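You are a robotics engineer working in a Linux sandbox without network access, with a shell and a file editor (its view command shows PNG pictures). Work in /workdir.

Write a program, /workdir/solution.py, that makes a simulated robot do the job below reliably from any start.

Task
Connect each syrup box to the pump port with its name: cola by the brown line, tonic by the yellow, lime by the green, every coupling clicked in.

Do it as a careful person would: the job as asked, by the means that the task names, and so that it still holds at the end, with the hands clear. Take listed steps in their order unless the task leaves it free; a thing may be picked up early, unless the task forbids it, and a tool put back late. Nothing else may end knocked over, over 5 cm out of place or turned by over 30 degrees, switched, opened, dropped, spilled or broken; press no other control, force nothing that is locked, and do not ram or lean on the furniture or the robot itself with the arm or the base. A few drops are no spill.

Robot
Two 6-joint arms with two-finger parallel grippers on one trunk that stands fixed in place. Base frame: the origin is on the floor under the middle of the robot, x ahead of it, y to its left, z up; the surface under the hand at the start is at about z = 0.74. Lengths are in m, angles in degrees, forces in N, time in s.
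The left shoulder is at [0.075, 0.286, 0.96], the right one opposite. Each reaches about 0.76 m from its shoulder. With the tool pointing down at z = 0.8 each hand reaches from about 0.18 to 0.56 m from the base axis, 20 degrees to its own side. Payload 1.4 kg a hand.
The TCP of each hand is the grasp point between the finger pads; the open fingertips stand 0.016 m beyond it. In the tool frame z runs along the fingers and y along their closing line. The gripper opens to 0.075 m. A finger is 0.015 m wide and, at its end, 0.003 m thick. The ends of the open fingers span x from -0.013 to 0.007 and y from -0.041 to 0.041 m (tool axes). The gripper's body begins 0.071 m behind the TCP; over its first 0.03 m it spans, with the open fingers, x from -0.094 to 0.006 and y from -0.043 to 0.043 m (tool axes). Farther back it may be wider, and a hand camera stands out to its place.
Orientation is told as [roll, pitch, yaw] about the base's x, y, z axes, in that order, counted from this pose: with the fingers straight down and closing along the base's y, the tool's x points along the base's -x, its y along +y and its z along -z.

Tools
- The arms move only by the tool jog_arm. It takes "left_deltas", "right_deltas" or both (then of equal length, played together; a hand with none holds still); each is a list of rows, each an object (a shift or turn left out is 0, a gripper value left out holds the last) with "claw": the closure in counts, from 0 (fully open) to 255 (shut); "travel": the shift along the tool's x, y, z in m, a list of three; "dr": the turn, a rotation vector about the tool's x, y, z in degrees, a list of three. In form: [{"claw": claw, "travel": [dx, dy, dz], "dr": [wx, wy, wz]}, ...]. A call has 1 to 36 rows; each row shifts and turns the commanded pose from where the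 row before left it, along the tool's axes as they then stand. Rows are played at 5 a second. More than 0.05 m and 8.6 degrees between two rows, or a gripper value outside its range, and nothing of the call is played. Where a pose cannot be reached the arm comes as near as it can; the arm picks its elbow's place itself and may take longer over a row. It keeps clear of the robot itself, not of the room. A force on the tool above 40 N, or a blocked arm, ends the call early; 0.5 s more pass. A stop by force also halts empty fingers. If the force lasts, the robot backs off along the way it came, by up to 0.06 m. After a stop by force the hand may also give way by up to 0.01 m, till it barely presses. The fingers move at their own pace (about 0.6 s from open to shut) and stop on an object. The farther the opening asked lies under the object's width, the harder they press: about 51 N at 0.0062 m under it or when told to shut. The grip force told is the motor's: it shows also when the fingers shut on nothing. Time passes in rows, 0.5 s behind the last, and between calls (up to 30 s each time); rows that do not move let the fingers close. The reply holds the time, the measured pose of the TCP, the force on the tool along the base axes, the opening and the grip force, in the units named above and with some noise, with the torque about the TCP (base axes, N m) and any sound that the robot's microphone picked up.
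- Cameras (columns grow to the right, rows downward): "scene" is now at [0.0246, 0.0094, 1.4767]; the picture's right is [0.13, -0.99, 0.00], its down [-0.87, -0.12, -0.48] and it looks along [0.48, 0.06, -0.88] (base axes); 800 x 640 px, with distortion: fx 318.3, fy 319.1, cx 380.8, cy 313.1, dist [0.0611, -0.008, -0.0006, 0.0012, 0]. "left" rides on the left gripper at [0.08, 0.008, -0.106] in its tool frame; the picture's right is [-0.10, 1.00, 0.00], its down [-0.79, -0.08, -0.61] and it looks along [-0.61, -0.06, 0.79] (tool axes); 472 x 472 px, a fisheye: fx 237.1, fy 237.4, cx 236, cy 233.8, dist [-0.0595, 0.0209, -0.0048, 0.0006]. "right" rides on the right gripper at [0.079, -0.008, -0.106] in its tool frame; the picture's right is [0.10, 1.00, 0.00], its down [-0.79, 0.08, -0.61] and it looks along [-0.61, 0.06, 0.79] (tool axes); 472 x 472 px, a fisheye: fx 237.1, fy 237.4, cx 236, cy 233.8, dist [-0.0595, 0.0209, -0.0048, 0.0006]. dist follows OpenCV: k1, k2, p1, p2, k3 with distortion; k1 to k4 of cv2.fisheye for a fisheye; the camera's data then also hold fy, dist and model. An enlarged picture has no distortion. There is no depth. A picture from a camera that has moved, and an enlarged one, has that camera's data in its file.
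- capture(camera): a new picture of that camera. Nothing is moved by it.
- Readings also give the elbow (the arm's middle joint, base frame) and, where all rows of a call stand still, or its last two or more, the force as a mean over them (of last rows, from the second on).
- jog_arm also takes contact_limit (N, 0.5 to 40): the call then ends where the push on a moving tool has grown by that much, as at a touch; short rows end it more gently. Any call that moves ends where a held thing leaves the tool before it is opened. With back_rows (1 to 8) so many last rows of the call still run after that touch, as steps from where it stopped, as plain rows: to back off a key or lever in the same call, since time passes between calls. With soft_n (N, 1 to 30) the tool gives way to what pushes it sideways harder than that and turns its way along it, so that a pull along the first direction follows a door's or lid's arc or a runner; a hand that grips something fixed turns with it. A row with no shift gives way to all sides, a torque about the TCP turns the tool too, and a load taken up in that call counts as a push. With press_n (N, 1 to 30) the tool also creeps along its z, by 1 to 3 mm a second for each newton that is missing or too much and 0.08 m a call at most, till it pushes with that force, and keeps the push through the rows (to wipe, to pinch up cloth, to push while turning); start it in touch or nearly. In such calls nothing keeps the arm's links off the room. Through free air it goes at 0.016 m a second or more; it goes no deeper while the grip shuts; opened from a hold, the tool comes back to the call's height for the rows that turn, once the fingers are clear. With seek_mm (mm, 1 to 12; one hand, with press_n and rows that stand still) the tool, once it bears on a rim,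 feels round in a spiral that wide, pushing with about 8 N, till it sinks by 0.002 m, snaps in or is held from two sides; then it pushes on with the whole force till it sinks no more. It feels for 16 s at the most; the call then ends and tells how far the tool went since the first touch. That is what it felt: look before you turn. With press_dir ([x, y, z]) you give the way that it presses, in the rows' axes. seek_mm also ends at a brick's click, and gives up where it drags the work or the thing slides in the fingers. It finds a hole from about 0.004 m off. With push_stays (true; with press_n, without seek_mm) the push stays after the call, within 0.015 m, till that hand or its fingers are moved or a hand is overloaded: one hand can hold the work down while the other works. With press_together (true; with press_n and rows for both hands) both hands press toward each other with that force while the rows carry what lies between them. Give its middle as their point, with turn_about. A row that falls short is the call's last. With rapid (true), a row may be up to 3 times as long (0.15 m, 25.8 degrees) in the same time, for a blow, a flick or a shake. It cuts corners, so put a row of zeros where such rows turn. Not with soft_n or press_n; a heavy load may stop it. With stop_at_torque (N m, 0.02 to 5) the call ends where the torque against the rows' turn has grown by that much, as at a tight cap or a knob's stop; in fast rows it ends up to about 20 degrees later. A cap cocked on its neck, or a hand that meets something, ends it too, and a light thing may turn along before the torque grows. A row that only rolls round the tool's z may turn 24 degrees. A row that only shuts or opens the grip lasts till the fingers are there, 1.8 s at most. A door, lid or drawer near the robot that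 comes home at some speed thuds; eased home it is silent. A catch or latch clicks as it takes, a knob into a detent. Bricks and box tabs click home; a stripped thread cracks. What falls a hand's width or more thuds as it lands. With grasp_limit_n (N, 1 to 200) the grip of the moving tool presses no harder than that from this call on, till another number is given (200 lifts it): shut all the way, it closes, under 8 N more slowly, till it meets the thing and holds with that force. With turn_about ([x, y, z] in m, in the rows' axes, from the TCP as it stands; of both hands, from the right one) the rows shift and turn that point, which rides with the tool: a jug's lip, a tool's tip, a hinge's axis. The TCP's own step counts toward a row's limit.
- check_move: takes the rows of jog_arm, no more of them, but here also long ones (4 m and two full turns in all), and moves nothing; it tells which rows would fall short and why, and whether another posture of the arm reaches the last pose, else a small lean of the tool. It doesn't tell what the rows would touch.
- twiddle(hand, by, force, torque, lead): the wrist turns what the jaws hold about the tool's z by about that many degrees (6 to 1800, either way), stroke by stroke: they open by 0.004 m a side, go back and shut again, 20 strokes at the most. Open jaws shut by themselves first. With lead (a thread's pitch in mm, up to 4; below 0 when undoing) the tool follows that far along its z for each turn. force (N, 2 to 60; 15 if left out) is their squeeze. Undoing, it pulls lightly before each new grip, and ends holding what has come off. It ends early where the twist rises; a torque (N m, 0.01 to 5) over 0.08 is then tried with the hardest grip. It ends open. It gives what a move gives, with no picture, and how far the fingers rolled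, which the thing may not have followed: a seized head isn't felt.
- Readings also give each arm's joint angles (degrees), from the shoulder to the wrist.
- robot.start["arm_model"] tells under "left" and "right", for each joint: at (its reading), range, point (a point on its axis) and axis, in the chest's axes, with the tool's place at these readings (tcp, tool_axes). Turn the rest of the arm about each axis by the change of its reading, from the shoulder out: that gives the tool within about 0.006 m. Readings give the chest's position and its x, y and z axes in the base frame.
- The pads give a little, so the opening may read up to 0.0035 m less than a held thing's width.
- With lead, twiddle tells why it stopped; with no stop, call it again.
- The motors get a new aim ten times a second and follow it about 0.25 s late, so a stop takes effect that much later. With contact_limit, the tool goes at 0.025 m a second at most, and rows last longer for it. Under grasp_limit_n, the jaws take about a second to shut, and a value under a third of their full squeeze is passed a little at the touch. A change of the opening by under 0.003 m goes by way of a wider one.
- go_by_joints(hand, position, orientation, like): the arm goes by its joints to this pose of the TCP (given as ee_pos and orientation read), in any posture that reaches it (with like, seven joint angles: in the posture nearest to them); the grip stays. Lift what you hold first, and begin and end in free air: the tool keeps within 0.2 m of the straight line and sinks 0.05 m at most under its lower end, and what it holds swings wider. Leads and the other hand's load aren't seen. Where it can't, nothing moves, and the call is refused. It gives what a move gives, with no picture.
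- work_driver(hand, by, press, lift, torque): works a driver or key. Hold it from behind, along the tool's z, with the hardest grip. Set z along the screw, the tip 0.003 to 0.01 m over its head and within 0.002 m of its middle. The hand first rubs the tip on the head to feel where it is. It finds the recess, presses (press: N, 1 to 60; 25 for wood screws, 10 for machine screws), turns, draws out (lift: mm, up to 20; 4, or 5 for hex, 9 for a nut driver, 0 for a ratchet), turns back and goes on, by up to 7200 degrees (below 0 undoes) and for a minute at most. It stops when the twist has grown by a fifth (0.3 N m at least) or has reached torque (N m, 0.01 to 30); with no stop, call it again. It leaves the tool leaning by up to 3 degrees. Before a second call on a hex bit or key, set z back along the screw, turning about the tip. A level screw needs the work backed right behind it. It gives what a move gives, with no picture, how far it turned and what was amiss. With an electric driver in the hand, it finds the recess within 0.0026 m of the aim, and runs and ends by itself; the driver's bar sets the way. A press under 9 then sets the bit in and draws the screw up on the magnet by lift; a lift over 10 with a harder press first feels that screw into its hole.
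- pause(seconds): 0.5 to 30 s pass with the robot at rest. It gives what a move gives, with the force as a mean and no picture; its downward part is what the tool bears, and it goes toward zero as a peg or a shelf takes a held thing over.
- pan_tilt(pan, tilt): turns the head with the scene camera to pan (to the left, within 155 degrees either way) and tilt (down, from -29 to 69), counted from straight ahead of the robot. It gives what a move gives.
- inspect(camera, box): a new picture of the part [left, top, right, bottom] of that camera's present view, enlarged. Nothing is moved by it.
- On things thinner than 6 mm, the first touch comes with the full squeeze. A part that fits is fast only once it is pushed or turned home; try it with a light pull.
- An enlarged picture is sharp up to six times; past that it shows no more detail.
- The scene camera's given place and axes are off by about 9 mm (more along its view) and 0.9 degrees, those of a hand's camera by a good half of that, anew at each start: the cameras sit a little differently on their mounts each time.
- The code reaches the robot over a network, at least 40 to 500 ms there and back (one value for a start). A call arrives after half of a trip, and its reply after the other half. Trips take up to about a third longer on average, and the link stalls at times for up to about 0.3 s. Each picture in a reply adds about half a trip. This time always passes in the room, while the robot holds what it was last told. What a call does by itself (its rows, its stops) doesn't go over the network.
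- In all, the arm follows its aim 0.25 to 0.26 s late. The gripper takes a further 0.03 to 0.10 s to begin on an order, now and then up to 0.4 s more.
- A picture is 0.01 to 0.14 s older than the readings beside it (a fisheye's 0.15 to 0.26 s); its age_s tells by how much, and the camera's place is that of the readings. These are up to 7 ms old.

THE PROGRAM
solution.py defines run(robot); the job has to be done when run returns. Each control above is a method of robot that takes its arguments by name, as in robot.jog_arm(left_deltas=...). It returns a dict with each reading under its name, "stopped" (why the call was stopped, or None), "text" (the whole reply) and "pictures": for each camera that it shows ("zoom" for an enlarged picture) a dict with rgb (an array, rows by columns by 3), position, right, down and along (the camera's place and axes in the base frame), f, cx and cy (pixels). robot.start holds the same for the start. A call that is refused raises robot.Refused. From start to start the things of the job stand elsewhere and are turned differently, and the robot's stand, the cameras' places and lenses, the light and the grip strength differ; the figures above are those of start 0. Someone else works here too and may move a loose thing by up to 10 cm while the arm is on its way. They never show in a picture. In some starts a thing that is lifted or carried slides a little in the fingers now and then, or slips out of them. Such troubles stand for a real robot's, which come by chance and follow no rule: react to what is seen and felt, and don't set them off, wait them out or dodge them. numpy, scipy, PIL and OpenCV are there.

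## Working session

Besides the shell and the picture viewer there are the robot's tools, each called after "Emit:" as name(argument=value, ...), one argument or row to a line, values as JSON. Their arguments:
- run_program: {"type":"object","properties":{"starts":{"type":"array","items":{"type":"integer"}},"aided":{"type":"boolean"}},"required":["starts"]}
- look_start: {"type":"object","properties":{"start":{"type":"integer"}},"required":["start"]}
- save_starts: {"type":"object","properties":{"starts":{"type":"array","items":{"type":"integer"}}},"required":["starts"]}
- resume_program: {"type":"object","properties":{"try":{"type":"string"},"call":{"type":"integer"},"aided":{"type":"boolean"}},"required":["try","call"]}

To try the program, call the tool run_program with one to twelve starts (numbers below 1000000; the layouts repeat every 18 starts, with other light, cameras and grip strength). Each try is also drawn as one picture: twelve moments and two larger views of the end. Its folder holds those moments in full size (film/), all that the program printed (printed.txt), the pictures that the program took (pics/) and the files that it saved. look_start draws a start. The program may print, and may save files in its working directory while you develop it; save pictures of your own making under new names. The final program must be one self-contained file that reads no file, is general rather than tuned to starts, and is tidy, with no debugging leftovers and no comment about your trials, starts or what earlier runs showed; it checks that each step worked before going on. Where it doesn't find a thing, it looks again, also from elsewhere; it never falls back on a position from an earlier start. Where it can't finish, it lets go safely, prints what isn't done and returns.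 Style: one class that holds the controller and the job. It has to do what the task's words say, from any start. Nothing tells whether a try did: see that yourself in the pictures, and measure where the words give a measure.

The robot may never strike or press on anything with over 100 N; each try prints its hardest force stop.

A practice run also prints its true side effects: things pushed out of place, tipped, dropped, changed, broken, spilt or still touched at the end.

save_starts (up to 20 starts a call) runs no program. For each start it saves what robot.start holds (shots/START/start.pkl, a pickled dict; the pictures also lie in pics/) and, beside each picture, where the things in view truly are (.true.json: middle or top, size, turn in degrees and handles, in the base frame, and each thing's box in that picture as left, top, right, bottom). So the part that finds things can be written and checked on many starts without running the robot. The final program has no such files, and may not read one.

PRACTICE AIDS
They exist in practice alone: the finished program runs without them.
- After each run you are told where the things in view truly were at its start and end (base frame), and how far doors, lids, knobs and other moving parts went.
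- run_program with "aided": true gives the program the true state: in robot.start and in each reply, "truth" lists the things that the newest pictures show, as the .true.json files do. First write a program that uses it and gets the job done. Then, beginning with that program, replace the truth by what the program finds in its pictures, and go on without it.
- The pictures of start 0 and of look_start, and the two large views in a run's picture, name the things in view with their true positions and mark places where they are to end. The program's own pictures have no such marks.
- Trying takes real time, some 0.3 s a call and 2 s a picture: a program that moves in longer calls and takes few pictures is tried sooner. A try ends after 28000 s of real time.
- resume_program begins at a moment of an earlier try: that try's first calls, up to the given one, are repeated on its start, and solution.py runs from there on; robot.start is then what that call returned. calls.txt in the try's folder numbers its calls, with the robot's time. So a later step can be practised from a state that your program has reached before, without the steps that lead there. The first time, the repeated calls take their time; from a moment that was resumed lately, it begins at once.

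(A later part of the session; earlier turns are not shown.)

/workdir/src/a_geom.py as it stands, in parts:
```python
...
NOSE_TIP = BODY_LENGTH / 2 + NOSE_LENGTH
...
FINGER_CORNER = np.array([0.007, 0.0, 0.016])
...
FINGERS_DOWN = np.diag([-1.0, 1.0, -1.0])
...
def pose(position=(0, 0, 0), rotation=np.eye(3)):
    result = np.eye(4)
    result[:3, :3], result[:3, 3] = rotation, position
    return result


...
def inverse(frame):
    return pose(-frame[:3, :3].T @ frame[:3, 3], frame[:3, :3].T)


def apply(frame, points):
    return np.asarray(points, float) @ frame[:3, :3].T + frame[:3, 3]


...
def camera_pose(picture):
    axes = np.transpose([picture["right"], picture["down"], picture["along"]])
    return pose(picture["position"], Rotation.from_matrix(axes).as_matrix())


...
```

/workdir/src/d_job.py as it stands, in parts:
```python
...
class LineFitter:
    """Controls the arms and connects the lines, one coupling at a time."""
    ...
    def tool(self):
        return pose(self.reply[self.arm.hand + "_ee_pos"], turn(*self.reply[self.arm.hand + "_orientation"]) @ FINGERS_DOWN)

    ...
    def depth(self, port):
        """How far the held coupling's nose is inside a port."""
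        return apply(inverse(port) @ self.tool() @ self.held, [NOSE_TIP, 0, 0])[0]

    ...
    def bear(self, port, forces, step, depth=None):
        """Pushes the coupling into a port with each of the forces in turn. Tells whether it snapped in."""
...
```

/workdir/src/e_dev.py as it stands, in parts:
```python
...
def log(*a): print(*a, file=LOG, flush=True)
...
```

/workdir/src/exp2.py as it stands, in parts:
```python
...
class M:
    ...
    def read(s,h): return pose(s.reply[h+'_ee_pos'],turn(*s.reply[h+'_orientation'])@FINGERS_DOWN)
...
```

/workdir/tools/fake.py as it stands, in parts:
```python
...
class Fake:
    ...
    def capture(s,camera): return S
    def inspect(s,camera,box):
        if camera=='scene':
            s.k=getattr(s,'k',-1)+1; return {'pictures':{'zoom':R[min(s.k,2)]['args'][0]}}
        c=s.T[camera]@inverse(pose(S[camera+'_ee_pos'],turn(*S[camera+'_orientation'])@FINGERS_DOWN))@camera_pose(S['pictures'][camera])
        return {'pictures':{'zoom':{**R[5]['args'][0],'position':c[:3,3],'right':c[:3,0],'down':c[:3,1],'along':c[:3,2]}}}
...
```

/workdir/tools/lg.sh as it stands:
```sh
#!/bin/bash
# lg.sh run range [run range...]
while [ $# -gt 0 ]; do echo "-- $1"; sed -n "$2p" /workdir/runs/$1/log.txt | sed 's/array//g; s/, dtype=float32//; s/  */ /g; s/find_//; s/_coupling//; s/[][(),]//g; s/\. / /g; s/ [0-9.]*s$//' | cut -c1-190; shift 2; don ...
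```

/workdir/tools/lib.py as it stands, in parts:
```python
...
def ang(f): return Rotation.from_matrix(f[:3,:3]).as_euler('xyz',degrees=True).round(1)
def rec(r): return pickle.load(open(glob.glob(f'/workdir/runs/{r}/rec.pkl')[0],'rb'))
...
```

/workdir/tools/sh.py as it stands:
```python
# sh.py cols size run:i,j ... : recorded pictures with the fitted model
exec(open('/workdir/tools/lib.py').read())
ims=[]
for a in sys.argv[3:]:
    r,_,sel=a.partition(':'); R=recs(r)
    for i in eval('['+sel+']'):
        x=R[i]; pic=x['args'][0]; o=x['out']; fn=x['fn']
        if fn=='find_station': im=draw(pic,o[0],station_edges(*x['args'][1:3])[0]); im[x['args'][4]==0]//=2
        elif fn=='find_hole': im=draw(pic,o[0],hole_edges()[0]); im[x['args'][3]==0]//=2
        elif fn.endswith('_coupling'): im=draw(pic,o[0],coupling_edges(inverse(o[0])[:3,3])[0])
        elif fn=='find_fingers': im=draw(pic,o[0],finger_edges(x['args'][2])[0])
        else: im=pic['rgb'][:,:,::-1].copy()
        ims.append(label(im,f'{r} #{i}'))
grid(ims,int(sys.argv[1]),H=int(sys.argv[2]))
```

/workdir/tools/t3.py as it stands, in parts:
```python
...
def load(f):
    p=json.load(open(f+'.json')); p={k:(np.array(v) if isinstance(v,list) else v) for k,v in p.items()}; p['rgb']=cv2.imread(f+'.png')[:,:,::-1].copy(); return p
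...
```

```bash
cd /workdir && grep -n "#" runs/013_start17/log.txt | sed -n '26,32p' | cut -c1-60;  grep -n "#" runs/013_start16/log.txt | awk -F: '$1>303 && $1<316' | cut -c1-60; grep -n "#" runs/013_start17/log.txt | awk -F: '$1>126 && $1<139' | cut -c1-60; grep -n "#" runs/013_start11/log.txt | awk -F: '$1>4 && $1<26' | cut -c1-60
```

```text
71:  #25 find_couplings [(0.91, [0.478, 0.281], 48), (0.19, 
74:  #26 find_lying_coupling (0.035, array([-1.2, -1.3, -4.6
76:  #27 find_lying_coupling (0.008, array([-1.1,  0.8, -0.2
80:  #28 find_couplings [(0.92, [0.48, 0.281], 48), (0.19, [
83:  #29 find_lying_coupling (0.035, array([-1.2,  0.1, -5.1
85:  #30 find_lying_coupling (0.008, array([-1.8,  0.7,  0.8
87:  #31 find_lying_coupling (0.008, array([ 1.1,  0.8, -1.3
304:  #113 find_couplings [(0.97, [0.484, 0.383], 53), (0.79
307:  #114 find_lying_coupling (0.035, array([23.4, 14.3,  3
309:  #115 find_lying_coupling (0.008, array([ 0.9,  1.6, -4
311:  #116 find_lying_coupling (0.008, array([-1.2,  0. ,  1
313:  #117 find_lying_coupling (0.008, array([ 0.9, -0.8,  1
315:  #118 find_lying_coupling (0.008, array([-0.3,  0.3, -1
127:  #46 find_couplings [(0.96, [0.31, 0.205], 78), (0.45, 
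130:  #47 find_lying_coupling (0.035, array([ 4.4, -1. , -6.
132:  #48 find_lying_coupling (0.008, array([-3.5,  0.5,  2.
134:  #49 find_lying_coupling (0.008, array([-0.8, -0.7,  0.
136:  #50 find_lying_coupling (0.008, array([ 0.7,  0.2, -0.
138:  #51 find_lying_coupling (0.008, array([-1.6,  0.2,  0.
5:  #2 find_couplings [(0.98, [0.459, -0.236], -90), (0.93, 
8:  #3 find_fingers (array([ 1.2, -8.3, -8.1, -0. , -0. ,  0
10:  #4 find_lying_coupling (0.035, array([ 24.1, -32. ,  -2
12:  #5 find_lying_coupling (0.008, array([-4.8,  5.2,  1. ,
14:  #6 find_lying_coupling (0.008, array([-0.7, -0.6,  2.4,
16:  #7 find_lying_coupling (0.008, array([ 0.2, -0.4,  0.3,
19:  #8 find_station (array([-15. , -17.9,  -6.8,  -0.9,   2
21:  #9 find_held_coupling (0.004, array([ 4.3,  2.2, -3.1, 
22:  #10 find_held_coupling (0.01, array([ -5.9, -10.2,   3.
```

```bash
cd /workdir && python3 tools/sh.py 4 350 013_start9:14,17 013_start0:34,35 013_start17:29,31 013_start16:115,118 013_start11:7,9,10 013_start17:51
```

```text
(no output)
```

View /workdir/v/a.png

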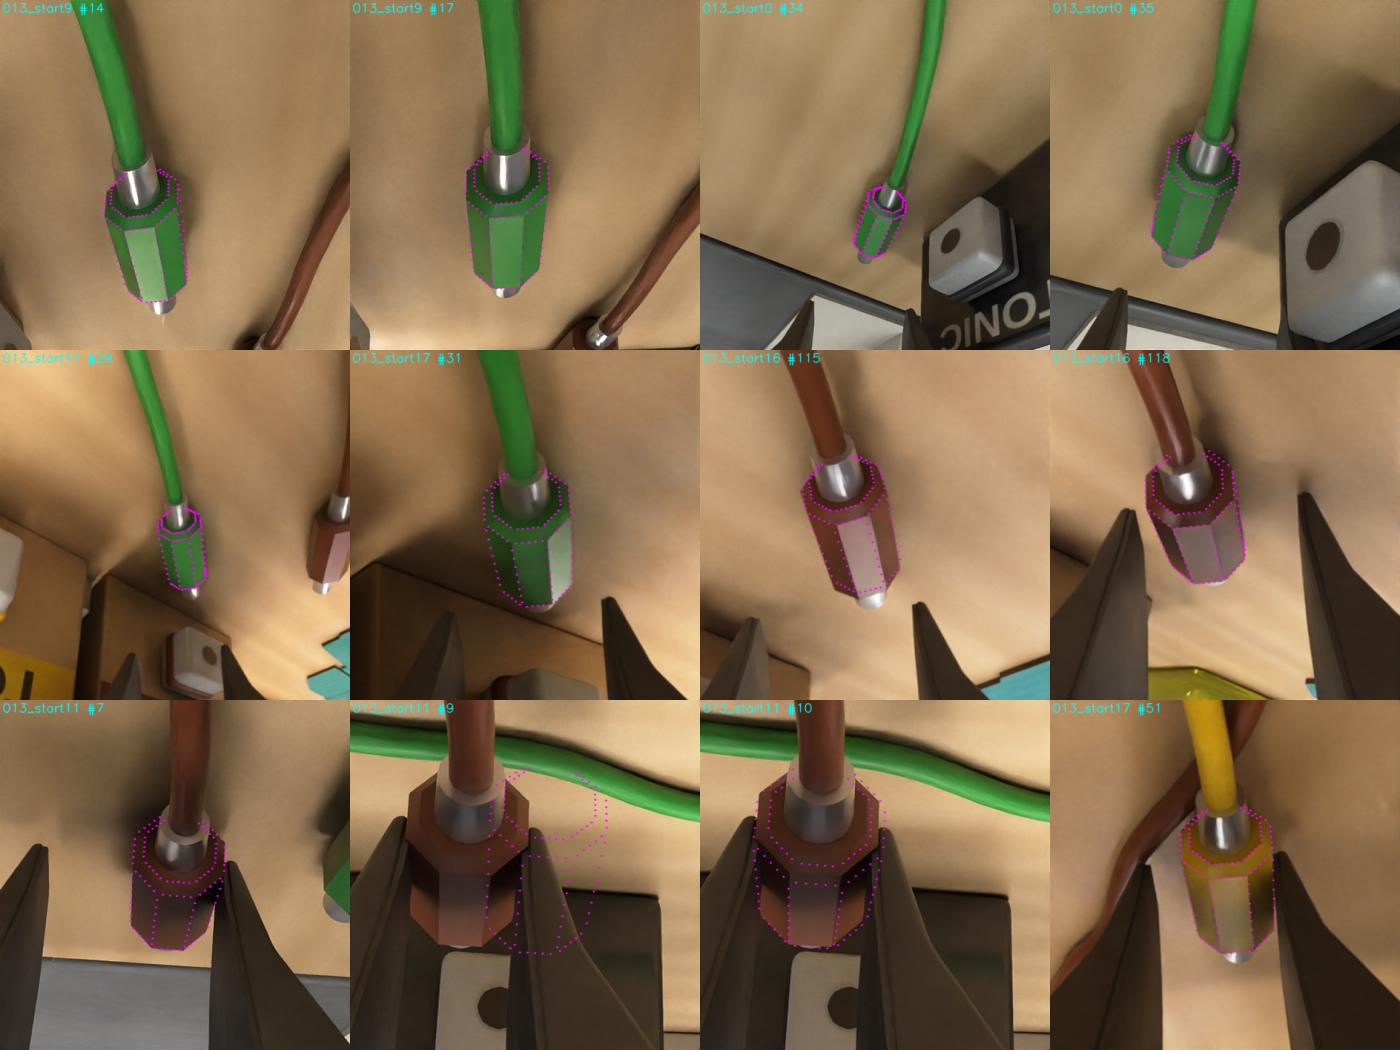

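```bash
cd /workdir && python3 - <<'E'
import json,glob
f=glob.glob('shots/17/pics/*scene*.true.json')[0]
d=json.load(open(f))
print(type(d), list(d)[:5] if isinstance(d,dict) else '')
for t in (d if isinstance(d,list) else d.get('things',d)):
    print(json.dumps({k:v for k,v in t.items() if k!='box'})[:210])
E
ls runs/013_start17/film; grep -n "" runs/013_start17/calls.txt | awk '$2>165 && $2<178' ; grep -n "" runs/013_start9/calls.txt | awk '$2>58 && $2<70'; grep -n "" runs/013_start0/calls.txt | awk '$2>210 && $2<222'
```

```text
<class 'dict'> ['time_s', 'things']
{"name": "green line", "centre": [0.449, 0.088, 0.744], "corners": [[0.446, -0.152, 0.749], [0.446, -0.152, 0.749], [0.452, 0.328, 0.749], [0.452, 0.328, 0.749]], "top_z": 0.749}
{"name": "green coupling", "centre": [0.452, 0.354, 0.749], "size": [0.018, 0.018, 0.056], "yaw": 177.0, "tilt": 90, "foot_top_z": [0.74, 0.758]}
{"name": "green coupling", "centre": [0.445, -0.178, 0.749], "size": [0.018, 0.018, 0.056], "yaw": 176.0, "tilt": 90, "foot_top_z": [0.74, 0.758]}
{"name": "brown line", "centre": [0.342, 0.028, 0.744], "corners": [[0.287, -0.205, 0.749], [0.399, 0.26, 0.749], [0.399, 0.26, 0.749], [0.287, -0.205, 0.749]], "top_z": 0.749}
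{"name": "brown coupling", "centre": [0.405, 0.286, 0.749], "size": [0.018, 0.018, 0.056], "yaw": 168.0, "tilt": 90, "foot_top_z": [0.74, 0.758]}
{"name": "brown coupling", "centre": [0.282, -0.231, 0.749], "size": [0.018, 0.018, 0.056], "yaw": 169.0, "tilt": 90, "foot_top_z": [0.74, 0.758]}
{"name": "yellow line", "centre": [0.301, 0.054, 0.746], "corners": [[0.384, -0.164, 0.75], [0.384, -0.164, 0.75], [0.303, 0.284, 0.749], [0.303, 0.284, 0.749]], "top_z": 0.75}
{"name": "yellow coupling", "centre": [0.312, 0.308, 0.749], "size": [0.018, 0.018, 0.056], "yaw": 157.0, "tilt": 90, "foot_top_z": [0.74, 0.758]}
{"name": "yellow coupling", "centre": [0.399, -0.185, 0.749], "size": [0.018, 0.018, 0.056], "yaw": -53.0, "tilt": 89, "foot_top_z": [0.74, 0.759]}
{"name": "syrup pump unit", "centre": [0.554, -0.121, 0.794], "size": [0.25, 0.162, 0.108], "yaw": -89.0, "tilt": 0, "foot_top_z": [0.74, 0.848]}
{"name": "lime syrup box", "centre": [0.571, 0.1, 0.786], "size": [0.095, 0.162, 0.092], "yaw": -90.0, "tilt": 0, "foot_top_z": [0.74, 0.832]}
{"name": "tonic syrup box", "centre": [0.571, 0.205, 0.786], "size": [0.095, 0.162, 0.092], "yaw": -90.0, "tilt": 0, "foot_top_z": [0.74, 0.832]}
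00_0s.png
01_21s.png
02_42s.png
03_67s.png
04_87s.png
05_112s.png
06_137s.png
07_174s.png
08_207s.png
09_259s.png
10_307s.png
11_373s.png
91:91 167.9 s jog_arm
92:92 168.1 s inspect
93:93 170.0 s jog_arm
94:94 170.2 s inspect
95:95 172.0 s jog_arm
96:96 172.2 s inspect
97:97 174.1 s jog_arm
98:98 174.3 s inspect
99:99 176.5 s jog_arm
100:100 177.9 s go_by_joints
36:36 59.9 s jog_arm
37:37 60.0 s inspect
38:38 63.3 s jog_arm
39:39 63.5 s inspect
40:40 65.7 s jog_arm
41:41 65.8 s inspect
42:42 67.7 s jog_arm
43:43 67.9 s inspect
44:44 69.7 s jog_arm
45:45 69.8 s inspect
107:107 211.0 s jog_arm
108:108 211.2 s inspect
109:109 214.5 s jog_arm
110:110 214.8 s inspect
111:111 217.0 s jog_arm
112:112 217.3 s inspect
113:113 219.1 s jog_arm
114:114 219.4 s inspect
115:115 221.0 s jog_arm
116:116 221.3 s inspect
```

```bash
cd /workdir && cp solution.py solution_013.py && cat > solution.py <<'E'
import cv2, os
def run(robot):
    print(os.getcwd(), os.path.exists('/workdir/src/a_geom.py'))
    r = robot.pause(seconds=0.6)
    print(r['text'][:900])
    robot.capture(camera='left'); robot.capture(camera='right')
    robot.inspect(camera='scene', box=[180, 130, 480, 370])
E
python3 -c "
import cv2
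im=cv2.imread('/workdir/runs/013_start17/film/07_174s.png'); print(im.shape); cv2.imwrite('/workdir/v/a.png',im)"
```

```text
(400, 640, 3)
```

View /workdir/v/a.png

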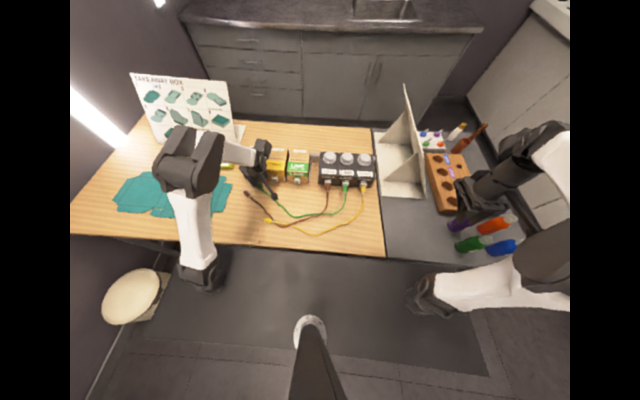

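Emit:
resume_program(
  try="013_start17",
  call=95,
)

```text
start 17: the program ran to its end; ended at 172 s after 4 calls; force stops 0; side effects: cola syrup is still touched; picture: runs/014_start17/film.png
truly, at the start (base frame, m): green line middle [0.449, 0.088, 0.744]; green coupling middle [0.452, 0.354, 0.749], turned 177.0 degrees; green coupling middle [0.445, -0.178, 0.749], turned 176.0 degrees; brown line middle [0.342, 0.028, 0.744]; brown coupling middle [0.405, 0.286, 0.749], turned 168.0 degrees; brown coupling middle [0.282, -0.231, 0.749], turned 169.0 degrees; yellow line middle [0.301, 0.054, 0.746]; yellow coupling middle [0.312, 0.308, 0.749], turned 157.0 degrees; yellow coupling middle [0.399, -0.185, 0.749], turned -53.0 degrees; syrup pump unit middle [0.554, -0.121, 0.794], turned -89.0 degrees; lime syrup box middle [0.571, 0.1, 0.786], turned -90.0 degrees; tonic syrup box middle [0.571, 0.205, 0.786], turned -90.0 degrees
truly, at the end (base frame, m): green line middle [0.38, 0.054, 0.752]; green coupling middle [0.474, 0.278, 0.749], turned 4.0 degrees; green coupling middle [0.477, -0.12, 0.782], turned 116.0 degrees; brown line middle [0.348, 0.109, 0.755]; brown coupling middle [0.427, 0.326, 0.749], turned -39.0 degrees; brown coupling middle [0.476, -0.041, 0.782], turned -109.0 degrees; yellow line middle [0.317, -0.043, 0.752]; yellow coupling middle [0.304, 0.204, 0.749], turned -74.0 degrees; yellow coupling middle [0.476, -0.199, 0.782], turned 116.0 degrees; cola syrup box middle [0.572, 0.31, 0.786], turned -90.0 degrees; tonic syrup box middle [0.571, 0.205, 0.786], turned -90.0 degrees; teal takeaway box inner wall middle [0.405, 0.429, 0.741], turned to 0.0 degrees (shut 90.0, open 0.0); teal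 takeaway box wall top middle [0.405, 0.451, 0.741], turned to 0.0 degrees (shut 90.0, open 0.0); teal takeaway box right front ear middle [0.504, 0.473, 0.741], turned to 0.0 degrees (shut 90.0, open 0.0); lime syrup box middle [0.571, 0.1, 0.786], turned -90.0 degrees; teal takeaway box front wall middle [0.405, 0.474, 0.741], turned to -0.0 degrees (shut 90.0, open 0.0)
truly, parts that move: teal takeaway box left front ear turns from 90 (shut) to 0 (open) degrees: 0 at the start, 0 to 0 on the way, 0 at the end; teal takeaway box left side turns from 90 (shut) to 0 (open) degrees: 0 at the start, 0 to 0 on the way, 0 at the end; teal takeaway box wall top turns from 90 (shut) to 0 (open) degrees: 0 at the start, 0 to 0 on the way, 0 at the end; teal takeaway box front wall turns from 90 (shut) to 0 (open) degrees: -0 at the start, -0 to -0 on the way, -0 at the end; teal takeaway box inner wall turns from 90 (shut) to 0 (open) degrees: 0 at the start, 0 to 0 on the way, 0 at the end; teal takeaway box left back ear turns from 90 (shut) to 0 (open) degrees: 0 at the start, 0 to 0 on the way, 0 at the end; teal takeaway box right front ear turns from 90 (shut) to 0 (open) degrees: 0 at the start, 0 to 0 on the way, 0 at the end
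/workdir/runs/014_start17 True
t: 170.6
left_ee_pos: [0.4742, 0.2768, 0.7786]
left_orientation: [3.0, -34.6, 49.1]
left_wrist_force: [-17.4, -2.5, 21.0]
left_mean force: [-18.37, -2.18, 21.25]
left_ft_torque: [-0.03, -1.77, -0.18]
left_width: 0.0333
left_finger_force: 0.0
left_joint angles: [10.8, 36.1, 0.0, 107.6, 20.0, 121.1, 56.2]
left_elbow: [0.231, 0.267, 1.1714]
right_ee_pos: [0.2695, -0.42, 0.9851]
right_orientation: [-0.1, 1.0, -0.5]
right_wrist_force: [-0.5, 0.1, 0.1]
right_mean force: [-0.1, 0.08, -0.58]
right_ft_torque: [-0.04, -0.02, -0.03]
right_width: 0.0304
right_finger_force: 0.1
right_joint angles: [-25.2, 2.6, 0.0, 101.0, 77.3, 90.5, -24.7]
right_elbow: [0.0886, -0.3133, 1.2221]
chest position: [-0.0005, -0.0002, 0.96]
chest axes: [[1.0, 0.0, 0.0008], [0.0, 1.0, 0.0003], [-0.0008, -0.0003, 1.0]]
head pan, tilt: [5.0, 60.0]
```

```bash
cd /workdir && grep -n "press_n\|seek_mm\|contact_limit" src/*.py runs/0*/solution.py | cut -c1-210 | sort -u -t: -k3 | head; for r in 36:36:62 18:163:182 7:222:249; do IFS=: read s a b <<< $r; echo $s $(awk -v a=$a -v b=$b '$2>a && $2<b {printf "%s@%s ", $1,$2}' runs/013_start$s/calls.txt); done; grep -h "bear 24" runs/013_*/log.txt runs/012*/log.txt | grep SNAP | awk '{print $4,$5}' | tr -d '[' | awk '{printf "%s ", $1}'; echo; for s in 0 3 5 7 9 11 14 16 17 18 36 54; do echo $s $(grep "bear 24\|^==" runs/013_start$s/log.txt | awk '/^==/{k=substr($2,3,1) substr($3,2,1); n=0; next} {n++; if (/SNAP/) printf "%s:%d ", k, n; else if (n==1) printf "(%s) ", k}'); done
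```

```text
runs/005_start10/solution.py:97:    d.move(h,[0.30,-0.12,0.72],[0,-30,0],contact_limit=5); print('\n'.join(l for l in d.o['text'].split('\n') if not l.startswith('left')))
runs/005_start10/solution.py:99:    d.o=robot.jog_arm(right_deltas=[{'travel':[0,0,0]}]*5,press_n=3,press_dir=[.5,0,.866]);print('\n'.join(l for l in d.o['text'].split('\n') if not l.startswith('left')))
36 23@37.9 24@40.5 25@44.0 26@47.8 27@51.3 28@55.1 29@58.6 30@61.1
18 94@164.7 95@167.2 96@170.8 97@174.3 98@178.0 99@180.6
7 115@223.5 116@226.3 117@230.0 118@233.9 119@237.6 120@241.5 121@245.5 122@248.1
34.8 17.7 17.8 18.2 27.3 23.4 16.1 16.5 17.5 31.6 17.5 18.3 32.8 29.2 16.2 14.1 32.1 18.7 26.5 15.3 31.7 16.6 24.9 36.8 17.1 17. 15.8 15.2 13.6 12.6 41.2 29.3 18.9 18.1 28.9 22.2 17.8 14.2 17. 27.8 37.2 19.4 17.1 18.3 17.7 24.6 16.8 20.6 16.9 31.9 17.6 25. 15.3 17.5 25.1 15.6 
0 (pC) pC:4 bL:1 bT:1 bC:1 pT:1
3 pC:1 bL:1 bT:1 bC:1
5 pC:1 pL:1 bL:1 bT:1 pT:1 bC:1
7 pC:1 pL:1 bL:1 bT:1 (pT) (pT) bC:1
9 pC:1 bT:1 bC:1 (pT) (pT) (pT) (pT) pT:2
11 pC:1 bL:1 bT:1 bC:1 pT:1
14 pL:1 (bL) bL:3 pT:1
16 pC:1 (pL) (pL) (pL) bL:1 bT:1
17 pC:1 pL:1 pT:1 bC:1
18 pC:1 pL:1 (pT) pT:2 (bL)
36 (pC) bL:1 bT:1 bC:1 (pT)
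54 pL:1 bL:1 bT:1 pT:1
```

```bash
cd /workdir && cat > tools/xp.py <<'E'
# harness for resumed experiments: exec after setting RUN, HAND, REC_I (index of find_hole record)
exec(open('/workdir/tools/lib.py').read())
def mm(v): return (np.asarray(v) * [1e3, 1e3, 1e3, 57.3, 57.3, 57.3][:len(v)]).round(1)
def revive(robot, run, hand, i):
    R=pickle.load(open(f'/workdir/runs/{run}/rec.pkl','rb'))
    st=pickle.load(open(f"/workdir/shots/{int(run.split('start')[1])%18}/start.pkl",'rb'))
    now=robot.start
    class Fake: start={**st,'chest position':now['chest position'],'chest axes':now['chest axes']}
    m=LineFitter(Fake); m.robot=robot; m.reply=now; m.arm=m.arms[hand]
    x=R[i]; f=[y for y in R if y['fn']=='find_fingers' and y['hand']==hand][0]
    m.arm.mount_error=inverse(f['args'][1])@f['out'][0]
    cam=x['tool']@inverse(m.arm.mount_error)@inverse(x['tool'])@camera_pose(x['args'][0])
    m.held=x['held']; return m, cam@x['out'][0]
def tell(m,port,name=''):
    c=inverse(port)@m.tool()@m.held; h=m.arm.hand
    extra=[l[:70] for l in m.reply['text'].split('\n') if not l.startswith(('left_','right_','t:','chest','head','stops so')) and 'joints allow' not in l]
    print(name,'tip',mm(apply(c,[NOSE_TIP,0,0])),ang(c),'F',np.round(port[:3,:3].T@m.reply[h+'_wrist_force'],0),'T',np.round(port[:3,:3].T@m.reply[h+'_ft_torque'],2),extra)
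E
cat > /tmp/mk.py <<'E'
import sys
run,hand,i=sys.argv[1:4]
open('/workdir/solution.py','w').write(f'''
exec(open('/workdir/tools/xp.py').read())
def run(robot):
    m,port=revive(robot,'{run}','{hand}',{i})
    tell(m,port,'start')
    d0=m.depth(port)
    # estimate of the present command
    class Stub:
        def jog_arm(s,**k): return m.reply
    m.arm.aim=m.tool(); m.robot=Stub(); m.bear(port,[6],1,{sys.argv[4]}); m.robot=robot
    robot.inspect(camera='{hand}',box=[150,150,330,330])
    for top in (24,28,32,36):
        try: s=m.bear(port,list(np.linspace(10,top,6))+[top,18,12,6],0.045,m.depth(port)+.003)
        except Setback as e: s=False
        tell(m,port,top)
        if s: break
    robot.inspect(camera='{hand}',box=[150,150,330,330])
    robot.inspect(camera='scene',box=[300,150,560,360])
''')
E
python3 /tmp/mk.py 013_start36 right 9 0.0115
```

```text
(no output)
```

Emit:
resume_program(
  try="013_start36",
  call=25,
)

```text
start 36: the program ran to its end; ended at 56 s after 7 calls; force stops 0; side effects: cola coupling b is still touched; picture: runs/015_start36/film.png
truly, at the start (base frame, m): green line middle [0.434, -0.007, 0.744]; green coupling middle [0.421, 0.259, 0.749], turned 180.0 degrees; green coupling middle [0.446, -0.272, 0.749], turned 180.0 degrees; brown line middle [0.39, 0.006, 0.744]; brown coupling middle [0.381, 0.272, 0.749], turned 179.0 degrees; brown coupling middle [0.399, -0.26, 0.749], turned 179.0 degrees; yellow line middle [0.307, 0.01, 0.744]; yellow coupling middle [0.301, 0.276, 0.749], turned 178.0 degrees; yellow coupling middle [0.313, -0.256, 0.749], turned 179.0 degrees; syrup pump unit middle [0.556, -0.141, 0.794], turned -89.0 degrees; lime syrup box middle [0.571, 0.05,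 0.786], turned -90.0 degrees; tonic syrup box middle [0.571, 0.155, 0.786], turned -90.0 degrees; cola syrup box middle [0.571, 0.26, 0.786], turned -90.0 degrees; teal takeaway box inner wall middle [0.405, 0.379, 0.741], turned to 0.0 degrees (shut 90.0, open 0.0); small purple bottle middle [0.35, -0.615, 0.802], turned 5.0 degrees; small green bottle middle [0.265, -0.615, 0.802], turned -14.0 degrees
truly, at the end (base frame, m): green line middle [0.434, -0.007, 0.744]; green coupling middle [0.421, 0.259, 0.749], turned 180.0 degrees; green coupling middle [0.446, -0.272, 0.749], turned 180.0 degrees; brown line middle [0.348, 0.084, 0.753]; brown coupling middle [0.414, 0.313, 0.749], turned 146.0 degrees; brown coupling middle [0.475, -0.055, 0.782], turned -38.0 degrees; yellow line middle [0.299, 0.011, 0.744]; yellow coupling middle [0.301, 0.277, 0.749], turned 166.0 degrees; yellow coupling middle [0.313, -0.255, 0.749], turned 169.0 degrees; syrup pump unit middle [0.566, -0.137, 0.794], turned -93.0 degrees; lime syrup box middle [0.571, 0.05, 0.786], turned -90.0 degrees; tonic syrup box middle [0.571, 0.155, 0.786], turned -90.0 degrees; teal takeaway box left front ear middle [0.307, 0.423, 0.741], turned to 0.0 degrees (shut 90.0, open 0.0); teal takeaway box left side middle [0.307, 0.528, 0.741], turned to 0.0 degrees (shut 90.0, open 0.0); teal takeaway box front wall middle [0.405, 0.424, 0.741], turned to -0.0 degrees (shut 90.0, open 0.0); teal takeaway box wall top middle [0.405, 0.401, 0.741], turned to 0.0 degrees (shut 90.0, open 0.0)
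truly, parts that move: teal takeaway box inner wall turns from 90 (shut) to 0 (open) degrees: 0 at the start, 0 to 0 on the way, 0 at the end; teal takeaway box left front ear turns from 90 (shut) to 0 (open) degrees: 0 at the start, 0 to 0 on the way, 0 at the end; teal takeaway box left side turns from 90 (shut) to 0 (open) degrees: 0 at the start, 0 to 0 on the way, 0 at the end; teal takeaway box front wall turns from 90 (shut) to 0 (open) degrees: -0 at the start, -0 to -0 on the way, -0 at the end; teal takeaway box wall top turns from 90 (shut) to 0 (open) degrees: 0 at the start, 0 to 0 on the way, 0 at the end; teal takeaway box left back ear turns from 90 (shut) to 0 (open) degrees: 0 at the start, 0 to 0 on the way, 0 at the end
start tip [33.   3.9  0.6] [ 2.1 -3.9 -1.4] F [-2.  1. -3.] T [ 0.05  0.17 -0.18] ['heard: snap']
24 tip [34.3  2.9 -1.2] [ 0.7 -0.  -0.7] F [-9.  0. -1.] T [-0.04 -0.02 -0.25] []
28 tip [34.5  3.8 -0.2] [ 0.9 -0.  -0.8] F [-2.  1.  2.] T [-0.06 -0.07 -0.18] ['stopped in row 9 (right hand): the arm was blocked; the commanded pose']
32 tip [35.6  3.4  0.8] [ 1.5 -0.5 -1. ] F [-2.  3.  0.] T [-0.04  0.03 -0.14] ['stopped in row 9 (right hand): the arm was blocked; the commanded pose']
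36 tip [35.8  3.4  0.7] [ 1.2  0.  -0.8] F [-3.  3. -0.] T [-0.07 -0.   -0.21] ['stopped in row 11 (right hand): the arm was blocked; the commanded pos']
```

```bash
cd /workdir && python3 /tmp/mk.py 013_start18 left 32 0.0156
```

```text
(no output)
```

Emit:
resume_program(
  try="013_start18",
  call=96,
)

```text
start 18: the program ran to its end; ended at 181 s after 7 calls; force stops 0; side effects: lime coupling a is still touched; lime syrup is still touched; picture: runs/016_start18/film.png
truly, at the start (base frame, m): green line middle [0.434, -0.007, 0.744]; green coupling middle [0.421, 0.259, 0.749], turned 180.0 degrees; green coupling middle [0.446, -0.272, 0.749], turned 180.0 degrees; brown line middle [0.39, 0.006, 0.744]; brown coupling middle [0.381, 0.272, 0.749], turned 179.0 degrees; brown coupling middle [0.399, -0.26, 0.749], turned 179.0 degrees; yellow line middle [0.307, 0.01, 0.744]; yellow coupling middle [0.301, 0.276, 0.749], turned 178.0 degrees; yellow coupling middle [0.313, -0.256, 0.749], turned 179.0 degrees; syrup pump unit middle [0.556, -0.141, 0.794], turned -89.0 degrees; lime syrup box middle [0.571, 0.05, 0.786], turned -90.0 degrees; tonic syrup box middle [0.571, 0.155, 0.786], turned -90.0 degrees; cola syrup box middle [0.571, 0.26, 0.786], turned -90.0 degrees; teal takeaway box inner wall middle [0.405, 0.379, 0.741], turned to 0.0 degrees (shut 90.0, open 0.0)
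truly, at the end (base frame, m): green line middle [0.351, -0.016, 0.763]; green coupling middle [0.475, 0.05, 0.783], turned 168.0 degrees; green coupling middle [0.472, -0.141, 0.781], turned 154.0 degrees; brown line middle [0.341, 0.079, 0.751]; brown coupling middle [0.407, 0.306, 0.749], turned 133.0 degrees; brown coupling middle [0.476, -0.061, 0.782], turned -105.0 degrees; yellow line middle [0.29, -0.084, 0.752]; yellow coupling middle [0.259, 0.152, 0.749], turned 148.0 degrees; yellow coupling middle [0.477, -0.22, 0.782], turned 134.0 degrees; lime syrup box middle [0.572, 0.05, 0.786], turned -90.0 degrees; tonic syrup box middle [0.571, 0.155, 0.786], turned -90.0 degrees; syrup pump unit middle [0.572, -0.141, 0.794], turned -90.0 degrees; cola syrup box middle [0.571, 0.26, 0.786], turned -90.0 degrees; small green bottle middle [0.265, -0.615, 0.802], turned -14.0 degrees; small purple bottle middle [0.35, -0.615, 0.802], turned 5.0 degrees; teal takeaway box inner wall middle [0.405, 0.379, 0.741], turned to 0.0 degrees (shut 90.0, open 0.0)
truly, parts that move: teal takeaway box inner wall turns from 90 (shut) to 0 (open) degrees: 0 at the start, 0 to 0 on the way, 0 at the end; teal takeaway box left front ear turns from 90 (shut) to 0 (open) degrees: 0 at the start, 0 to 0 on the way, 0 at the end; teal takeaway box left side turns from 90 (shut) to 0 (open) degrees: 0 at the start, 0 to 0 on the way, 0 at the end; teal takeaway box front wall turns from 90 (shut) to 0 (open) degrees: -0 at the start, -0 to -0 on the way, -0 at the end; teal takeaway box wall top turns from 90 (shut) to 0 (open) degrees: 0 at the start, 0 to 0 on the way, 0 at the end; teal takeaway box left back ear turns from 90 (shut) to 0 (open) degrees: 0 at the start, 0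 to 0 on the way, 0 at the end; teal takeaway box right front ear turns from 90 (shut) to 0 (open) degrees: 0 at the start, 0 to 0 on the way, 0 at the end
start tip [16.5  1.9  1.1] [ 0.4 -0.3  0.4] F [-10.   1.   1.] T [-0.   -0.28  0.17] []
24 tip [16.4  2.1  0.6] [0.7 0.4 0.5] F [-11.   3.   2.] T [-0.15 -0.34  0.05] []
28 tip [16.8  2.1  1.6] [0.7 0.4 0.4] F [-2. -0.  2.] T [ 0.01 -0.3  -0.08] ['stopped in row 9 (left hand): the arm was blocked (hand on something o']
32 tip [17.9  2.6  2.5] [0.3 0.  0.6] F [-3. -2.  2.] T [ 0.14 -0.1   0.04] ['stopped in row 10 (left hand): the arm was blocked (hand on something ']
36 tip [16.6  2.1  1.7] [0.7 0.7 0.4] F [-3. -1.  2.] T [-0.04 -0.16  0.  ] ['stopped in row 11 (left hand): the arm was blocked (hand on something ']
```

```bash
cd /workdir && ls runs/016_start18/pics runs/015_start36/pics | grep png | tr '\n' ' '; cat > tools/t10.py <<'E'
exec(open('/workdir/tools/lib.py').read())
import re
for d in sorted(glob.glob('/workdir/runs/013_*')):
    R=pickle.load(open(d+'/rec.pkl','rb')); L=open(d+'/log.txt').read().split('\n'); out=[]
    for n,l in enumerate(L):
        m=re.match(r'\s+#(\d+) find_hole',l)
        if m and 'bear 8' in L[n+2] and 'bear 24' in L[n+3]+L[n+4]:
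            x=R[int(m[1])]; t=inverse(x['held']); c=apply(t,FINGER_CORNER)*1e3
            tilt=-ang(t@pose(rotation=FINGERS_DOWN))[1]
            ok='SNAP' in L[n+3]+L[n+4]
            out.append(f"{x['key'][0][0]}{x['key'][1][0]}{'' if ok else '!!'}({c[0]:.0f},{c[1]:.0f},{c[2]:.0f};{tilt:.0f})")
    print(d[-7:],' '.join(out))
E
python3 tools/t10.py
python3 - <<'E'
import cv2,glob,numpy as np
fs=sorted(glob.glob('/workdir/runs/016_start18/pics/*.png'))[-3:]+sorted(glob.glob('/workdir/runs/015_start36/pics/*.png'))[-3:]
ims=[cv2.resize(cv2.imread(f),(440,440)) for f in fs]
cv2.imwrite('/workdir/v/a.png',np.vstack([np.hstack(ims[:3]),np.hstack(ims[3:])]))
E
```

```text
034_zoom.png 041_zoom.png 042_zoom.png 121_zoom.png 127_zoom.png 128_zoom.png _start0 pC!!(-6,-1,-6;30) bL(-5,0,-6;33) bT(-7,-1,-6;30) bC(-5,-0,-6;31) pT(-10,-1,-7;28)
start11 pC(-7,1,-7;30) bL(-0,0,-8;32) bT(-2,0,-7;32) bC(-2,-0,-5;30) pT(-4,2,-6;30)
start14 pL(-5,-1,-5;29) bL!!(-2,0,-5;29) pT(-7,-0,-6;31)
start16 pC(-3,0,-7;29) pL!!(-6,-1,-7;29) pL!!(-6,-1,-5;30) pL!!(-4,-1,-8;29) bL(-3,0,-7;30) bT(-5,0,-6;25)
start17 pC(-6,1,-5;31) pL(-8,-0,-7;30) pT(-4,-0,-8;30) bC(-4,1,-5;29)
start18 pC(-6,-0,-7;30) pL(-7,0,-6;30) pT!!(-4,-0,-6;34) bL!!(-2,1,-6;30)
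_start3 pC(-4,0,-5;30) bL(-3,0,-7;30) bT(-3,0,-7;33) bC(-5,-0,-7;30)
start36 pC!!(-4,-1,-7;31) bL(-3,1,-8;30) bT(-6,1,-7;30) bC(-5,1,-6;31) pT!!(-6,-0,-6;29)
_start5 pC(-6,-0,-7;29) pL(-4,-1,-6;32) bL(-6,1,-5;30) bT(-4,1,-6;30) pT(-7,-1,-6;22) bC(-3,1,-5;33)
start54 pL(-5,-1,-6;24) bL(-1,1,-6;36) bT(-7,1,-5;30) pT(-4,-1,-7;32)
_start7 pC(-7,-0,-6;30) pL(-6,-0,-5;31) bL(-1,0,-6;30) bT(-3,-0,-6;30) pT!!(-7,-0,-5;32) pT!!(-7,-0,-5;35) bC(-3,0,-6;30)
_start9 pC(-6,-0,-6;31) bT(-8,-1,-7;30) bC(-8,-1,-5;30) pT!!(-0,-0,-6;41) pT!!(-5,-0,-5;30) pT!!(-0,-0,-5;30) pT!!(-1,0,-5;35) pT(-2,1,-6;34)
```

View /workdir/v/a.png

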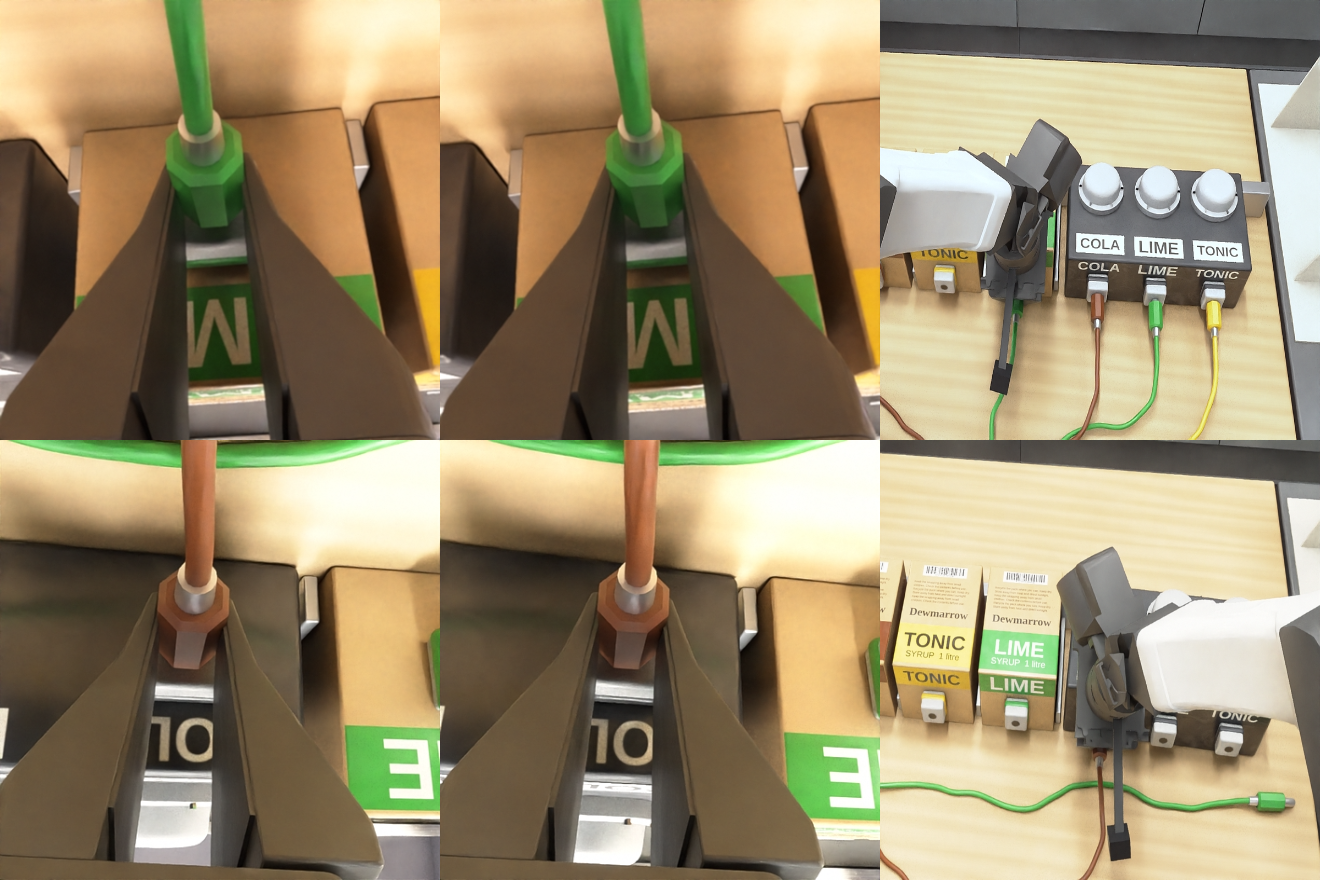

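```bash
cd /workdir && python3 /tmp/mk.py 013_start7 right 39 0.0115; tools/lg.sh 013_start16 50,84 | cut -c1-120 | head -24; tools/lg.sh 013_start9 220,245 | cut -c1-120 | grep -v "reach err"
```

```text
-- 013_start16
 grip 0.0167 50.0
 reach err -5 2.3 -5  moved  7 -17 4 -14 -12 -68 miss -0.3 -0.2 -0.6 0 0.7 -0.3 t 95.8
 #21 station -7.9 25.2 20.1 3.5 -0.4 1.7 0.72 0.56 0.44
 reach err -2.4 -2.5 0.9 moved  4 10 -2 -10 -0 4 miss  0.1 0.4 -0.4 -0.6 0.2 0.1 t 100.1
 #22 held 0.004  3.2 1  0.9 0.1 -0.8 -0.5 0.54 0.79
 #23 hole  4.5 3.7 -6.6 0.58 1 
 reach err  0.2 0.4 -0.1 moved  1 0 2 -2 -0 1 miss  0 0.1 -0.3 0.5 0 -0.1 t 102.6
 #24 held 0.004 -0.4 -0.5 -0.3 -0.2 -0  0  0.56 0.8 
 #25 hole -2.9 0.2 1.3 0.77 0.97
 reach err -0.4 2.1 -0.4 moved  -3 6 -12 5 -2 -3 miss -0 -0 -0.1 0.4 0.6 0.5 t 105.8
 bear 8 tip  4.9 -0.6 1.6  0 -0.3 0.3 
 bear 24 tip  4.9 -0.4 0.5 -0.8 0.9 0.6 
 bear 24 tip  5.1 -0.3 0.3 -0.8 1.1 0.7 
 bear 24 tip  5.5 0.1 -0.7 -1.3 1.5 0.5 
 bear 24 tip  5.2 0.6 -1.7 0.2 2.2 1.3 
 bear 24 tip  6 0.6 -2  -0.8 0.9 0.5 
 bear 24 tip  29.2 -23.1 -16.9 -2.3 -0.4 -2.2 
 bear 0 tip  27 -20.5 -19  -3.2 1.2 -1.5 
 bear -3 tip  9.5 -3.9 -19.1 -2.4 3.3 0.4 
 bear -6 tip -29.1 -6.1 -25  -3.6 7.4 1.6 
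 reach err  0.7 -1.2 -1.1 moved  1 -7 11 -11 3 2 miss  0.1 -0.2 0.1 -0.1 0 0.1 t 136.6
 #26 held 0.004  0.4 0.1 -0.1 -0.1 -0.2 0.2 0.58 0.85
 #27 hole -8.1 -1.4 -3.9 0.17 0.02
-- 013_start9
 #88 lying 0.008  0.1 1.4 -0.5 -0.2 3.8 0.2 0.34 0.43
 grip 0.0165 49.8
 #89 station -13.7 7.6 13.5 0.8 -3.1 0.9 0.69 0.69 0.55
 #90 held 0.004 -0.6 -0.2 0.2 -0.2 9.5 -0.4 0.58 0.72
 #91 hole  0.2 2.1 -0.6 0.65 1 
 #92 held 0.004  1  0.3 -0.2 0.1 -0.2 -0  0.56 0.75
 #93 hole 4.8 1.3 6.5 0.76 1 
 #94 held 0.004 -2.7 -1  -1.3 -0.5 0.7 0.2 0.6 0.8
 #95 hole -9.5 9.3 11.5 0.33 0.25
 #96 held 0.004 1.3 1.3 1.1 0.1 1.2 0.4 0.58 0.81
 #97 hole -3.4 -0.7 -1.1 0.79 1 
 bear 8 tip  3.1 -1 1.5 -0.3 0 0.4 
 bear 24 tip  18.9 -11.4 2.9 -0.5 -0.9 -1.7 
 bear 24 tip  19.8 -11.3 -0  -2.2 0.9 -0.7 
 bear 24 tip  19.6 -11.5 -1.5 -2.9 1.8 -0.5 
 bear 24 tip 20 -8.9 -5.9 -1.1 2.8 0.9 
 bear 24 tip 20.1 -9.9 -5.3 -2.3 1.3 -0.5 
 bear 24 tip  19.2 -9 -11  -2.3 3.8 0.4 
 bear 0 tip  16.3 -5.1 -11.1 -1.6 1.3 0.4 
 bear -3 tip  6.2 -3.2 -10.2 -1.3 2 0.3 
```

Emit:
resume_program(
  try="013_start7",
  call=118,
)

```text
start 7: the program ran to its end; ended at 238 s after 6 calls; force stops 0; side effects: tonic coupling b is still touched; picture: runs/017_start7/film.png
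truly, at the start (base frame, m): green line middle [0.429, 0.061, 0.744]; green coupling middle [0.429, 0.327, 0.749], turned 177.0 degrees; green coupling middle [0.428, -0.205, 0.749], turned 177.0 degrees; brown line middle [0.385, 0.064, 0.744]; brown coupling middle [0.384, 0.33, 0.749], turned 177.0 degrees; brown coupling middle [0.386, -0.202, 0.749], turned 177.0 degrees; yellow line middle [0.301, 0.054, 0.744]; yellow coupling middle [0.321, 0.319, 0.749], turned 172.0 degrees; yellow coupling middle [0.28, -0.211, 0.749], turned 173.0 degrees; syrup pump unit middle [0.547, -0.094, 0.794], turned -92.0 degrees; lime syrup box middle [0.571, 0.1, 0.786], turned -90.0 degrees; tonic syrup box middle [0.571, 0.205, 0.786], turned -90.0 degrees; cola syrup box middle [0.571, 0.31, 0.786], turned -90.0 degrees; teal takeaway box inner wall middle [0.405, 0.429, 0.741], turned to 0.0 degrees (shut 90.0, open 0.0); teal takeaway box wall top middle [0.405, 0.451, 0.741], turned to 0.0 degrees (shut 90.0, open 0.0); teal takeaway box left front ear middle [0.307, 0.473, 0.741], turned to 0.0 degrees (shut 90.0, open 0.0)
truly, at the end (base frame, m): green line middle [0.355, 0.036, 0.762]; green coupling middle [0.475, 0.1, 0.782], turned 101.0 degrees; green coupling middle [0.477, -0.1, 0.781], turned 139.0 degrees; brown line middle [0.347, 0.131, 0.751]; brown coupling middle [0.413, 0.357, 0.749], turned 89.0 degrees; brown coupling middle [0.476, -0.021, 0.782], turned -98.0 degrees; yellow line middle [0.374, 0.013, 0.764]; yellow coupling middle [0.477, 0.204, 0.782], turned 40.0 degrees; yellow coupling middle [0.476, -0.178, 0.782], turned 70.0 degrees; syrup pump unit middle [0.572, -0.1, 0.794], turned -90.0 degrees; teal takeaway box left front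 ear middle [0.307, 0.473, 0.741], turned to 0.0 degrees (shut 90.0, open 0.0); teal takeaway box left side middle [0.307, 0.578, 0.741], turned to 0.0 degrees (shut 90.0, open 0.0); teal takeaway box wall top middle [0.405, 0.451, 0.741], turned to 0.0 degrees (shut 90.0, open 0.0); teal takeaway box front wall middle [0.405, 0.474, 0.741], turned to -0.0 degrees (shut 90.0, open 0.0); teal takeaway box inner wall middle [0.405, 0.429, 0.741], turned to 0.0 degrees (shut 90.0, open 0.0); lime syrup box middle [0.572, 0.099, 0.786], turned -90.0 degrees
truly, parts that move: teal takeaway box inner wall turns from 90 (shut) to 0 (open) degrees: 0 at the start, 0 to 0 on the way, 0 at the end; teal takeaway box wall top turns from 90 (shut) to 0 (open) degrees: 0 at the start, 0 to 0 on the way, 0 at the end; teal takeaway box left front ear turns from 90 (shut) to 0 (open) degrees: 0 at the start, 0 to 0 on the way, 0 at the end; teal takeaway box left side turns from 90 (shut) to 0 (open) degrees: 0 at the start, 0 to 0 on the way, 0 at the end; teal takeaway box front wall turns from 90 (shut) to 0 (open) degrees: -0 at the start, -0 to -0 on the way, -0 at the end; teal takeaway box left back ear turns from 90 (shut) to 0 (open) degrees: 0 at the start, 0 to 0 on the way, 0 at the end; teal takeaway box right front ear turns from 90 (shut) to 0 (open) degrees: 0 at the start, 0 to 0 on the way, 0 at the end
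start tip [ 37.1 -16.8  -0.5] [-2.9 -0.1 -0.9] F [-9. -3.  2.] T [-0.06 -0.09 -0.03] []
24 tip [ 38.5 -17.5  -1.2] [-4.6  5.1  0.1] F [-6.  1.  4.] T [-0.04 -0.25  0.09] ['stopped in row 8 (right hand): the arm was blocked; the commanded pose']
28 tip [ 38.5 -17.2  -0.7] [-3.4  2.5  0.1] F [-1.  0.  1.] T [-0.03 -0.11  0.16] ['stopped in row 9 (right hand): the arm was blocked; the commanded pose']
32 tip [ 41.3 -17.4   0.2] [-3.   1.4 -0.1] F [-2.  1. -2.] T [-0.03 -0.06  0.21] ['heard: snap', 'stopped in row 9 (right hand): the arm was blocked; the commanded pose']
```

```bash
cd /workdir && python3 tools/sh.py 4 350 013_start16:21,23,24,25 013_start9:89,93,96,97 013_start11:3 013_start18:26 013_start16:19 013_start9:78 2>&1 | tail -3; grep -n "find_fingers" runs/013_start{9,16}/log.txt | cut -c1-150
```

```text
runs/013_start9/log.txt:8:  #3 find_fingers (array([-2.7, -2.5,  0.9, -0. , -0. ,  0. ]), array([0.62, 0.71])) 0.4s
runs/013_start9/log.txt:210:  #83 find_fingers (array([-2.8,  1.5, -1.8, -0. , -0. , -0. ]), array([0.65, 0.55])) 0.4s
runs/013_start16/log.txt:8:  #3 find_fingers (array([ 1.6, -5.5, -0.2,  0.1, -0. , -0.1]), array([0.66, 0.61])) 0.4s
runs/013_start16/log.txt:39:  #15 find_fingers (array([ 6.8,  0.7, -6.5, -0. , -0.1,  0.1]), array([0.64, 0.6 ])) 0.4s
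```

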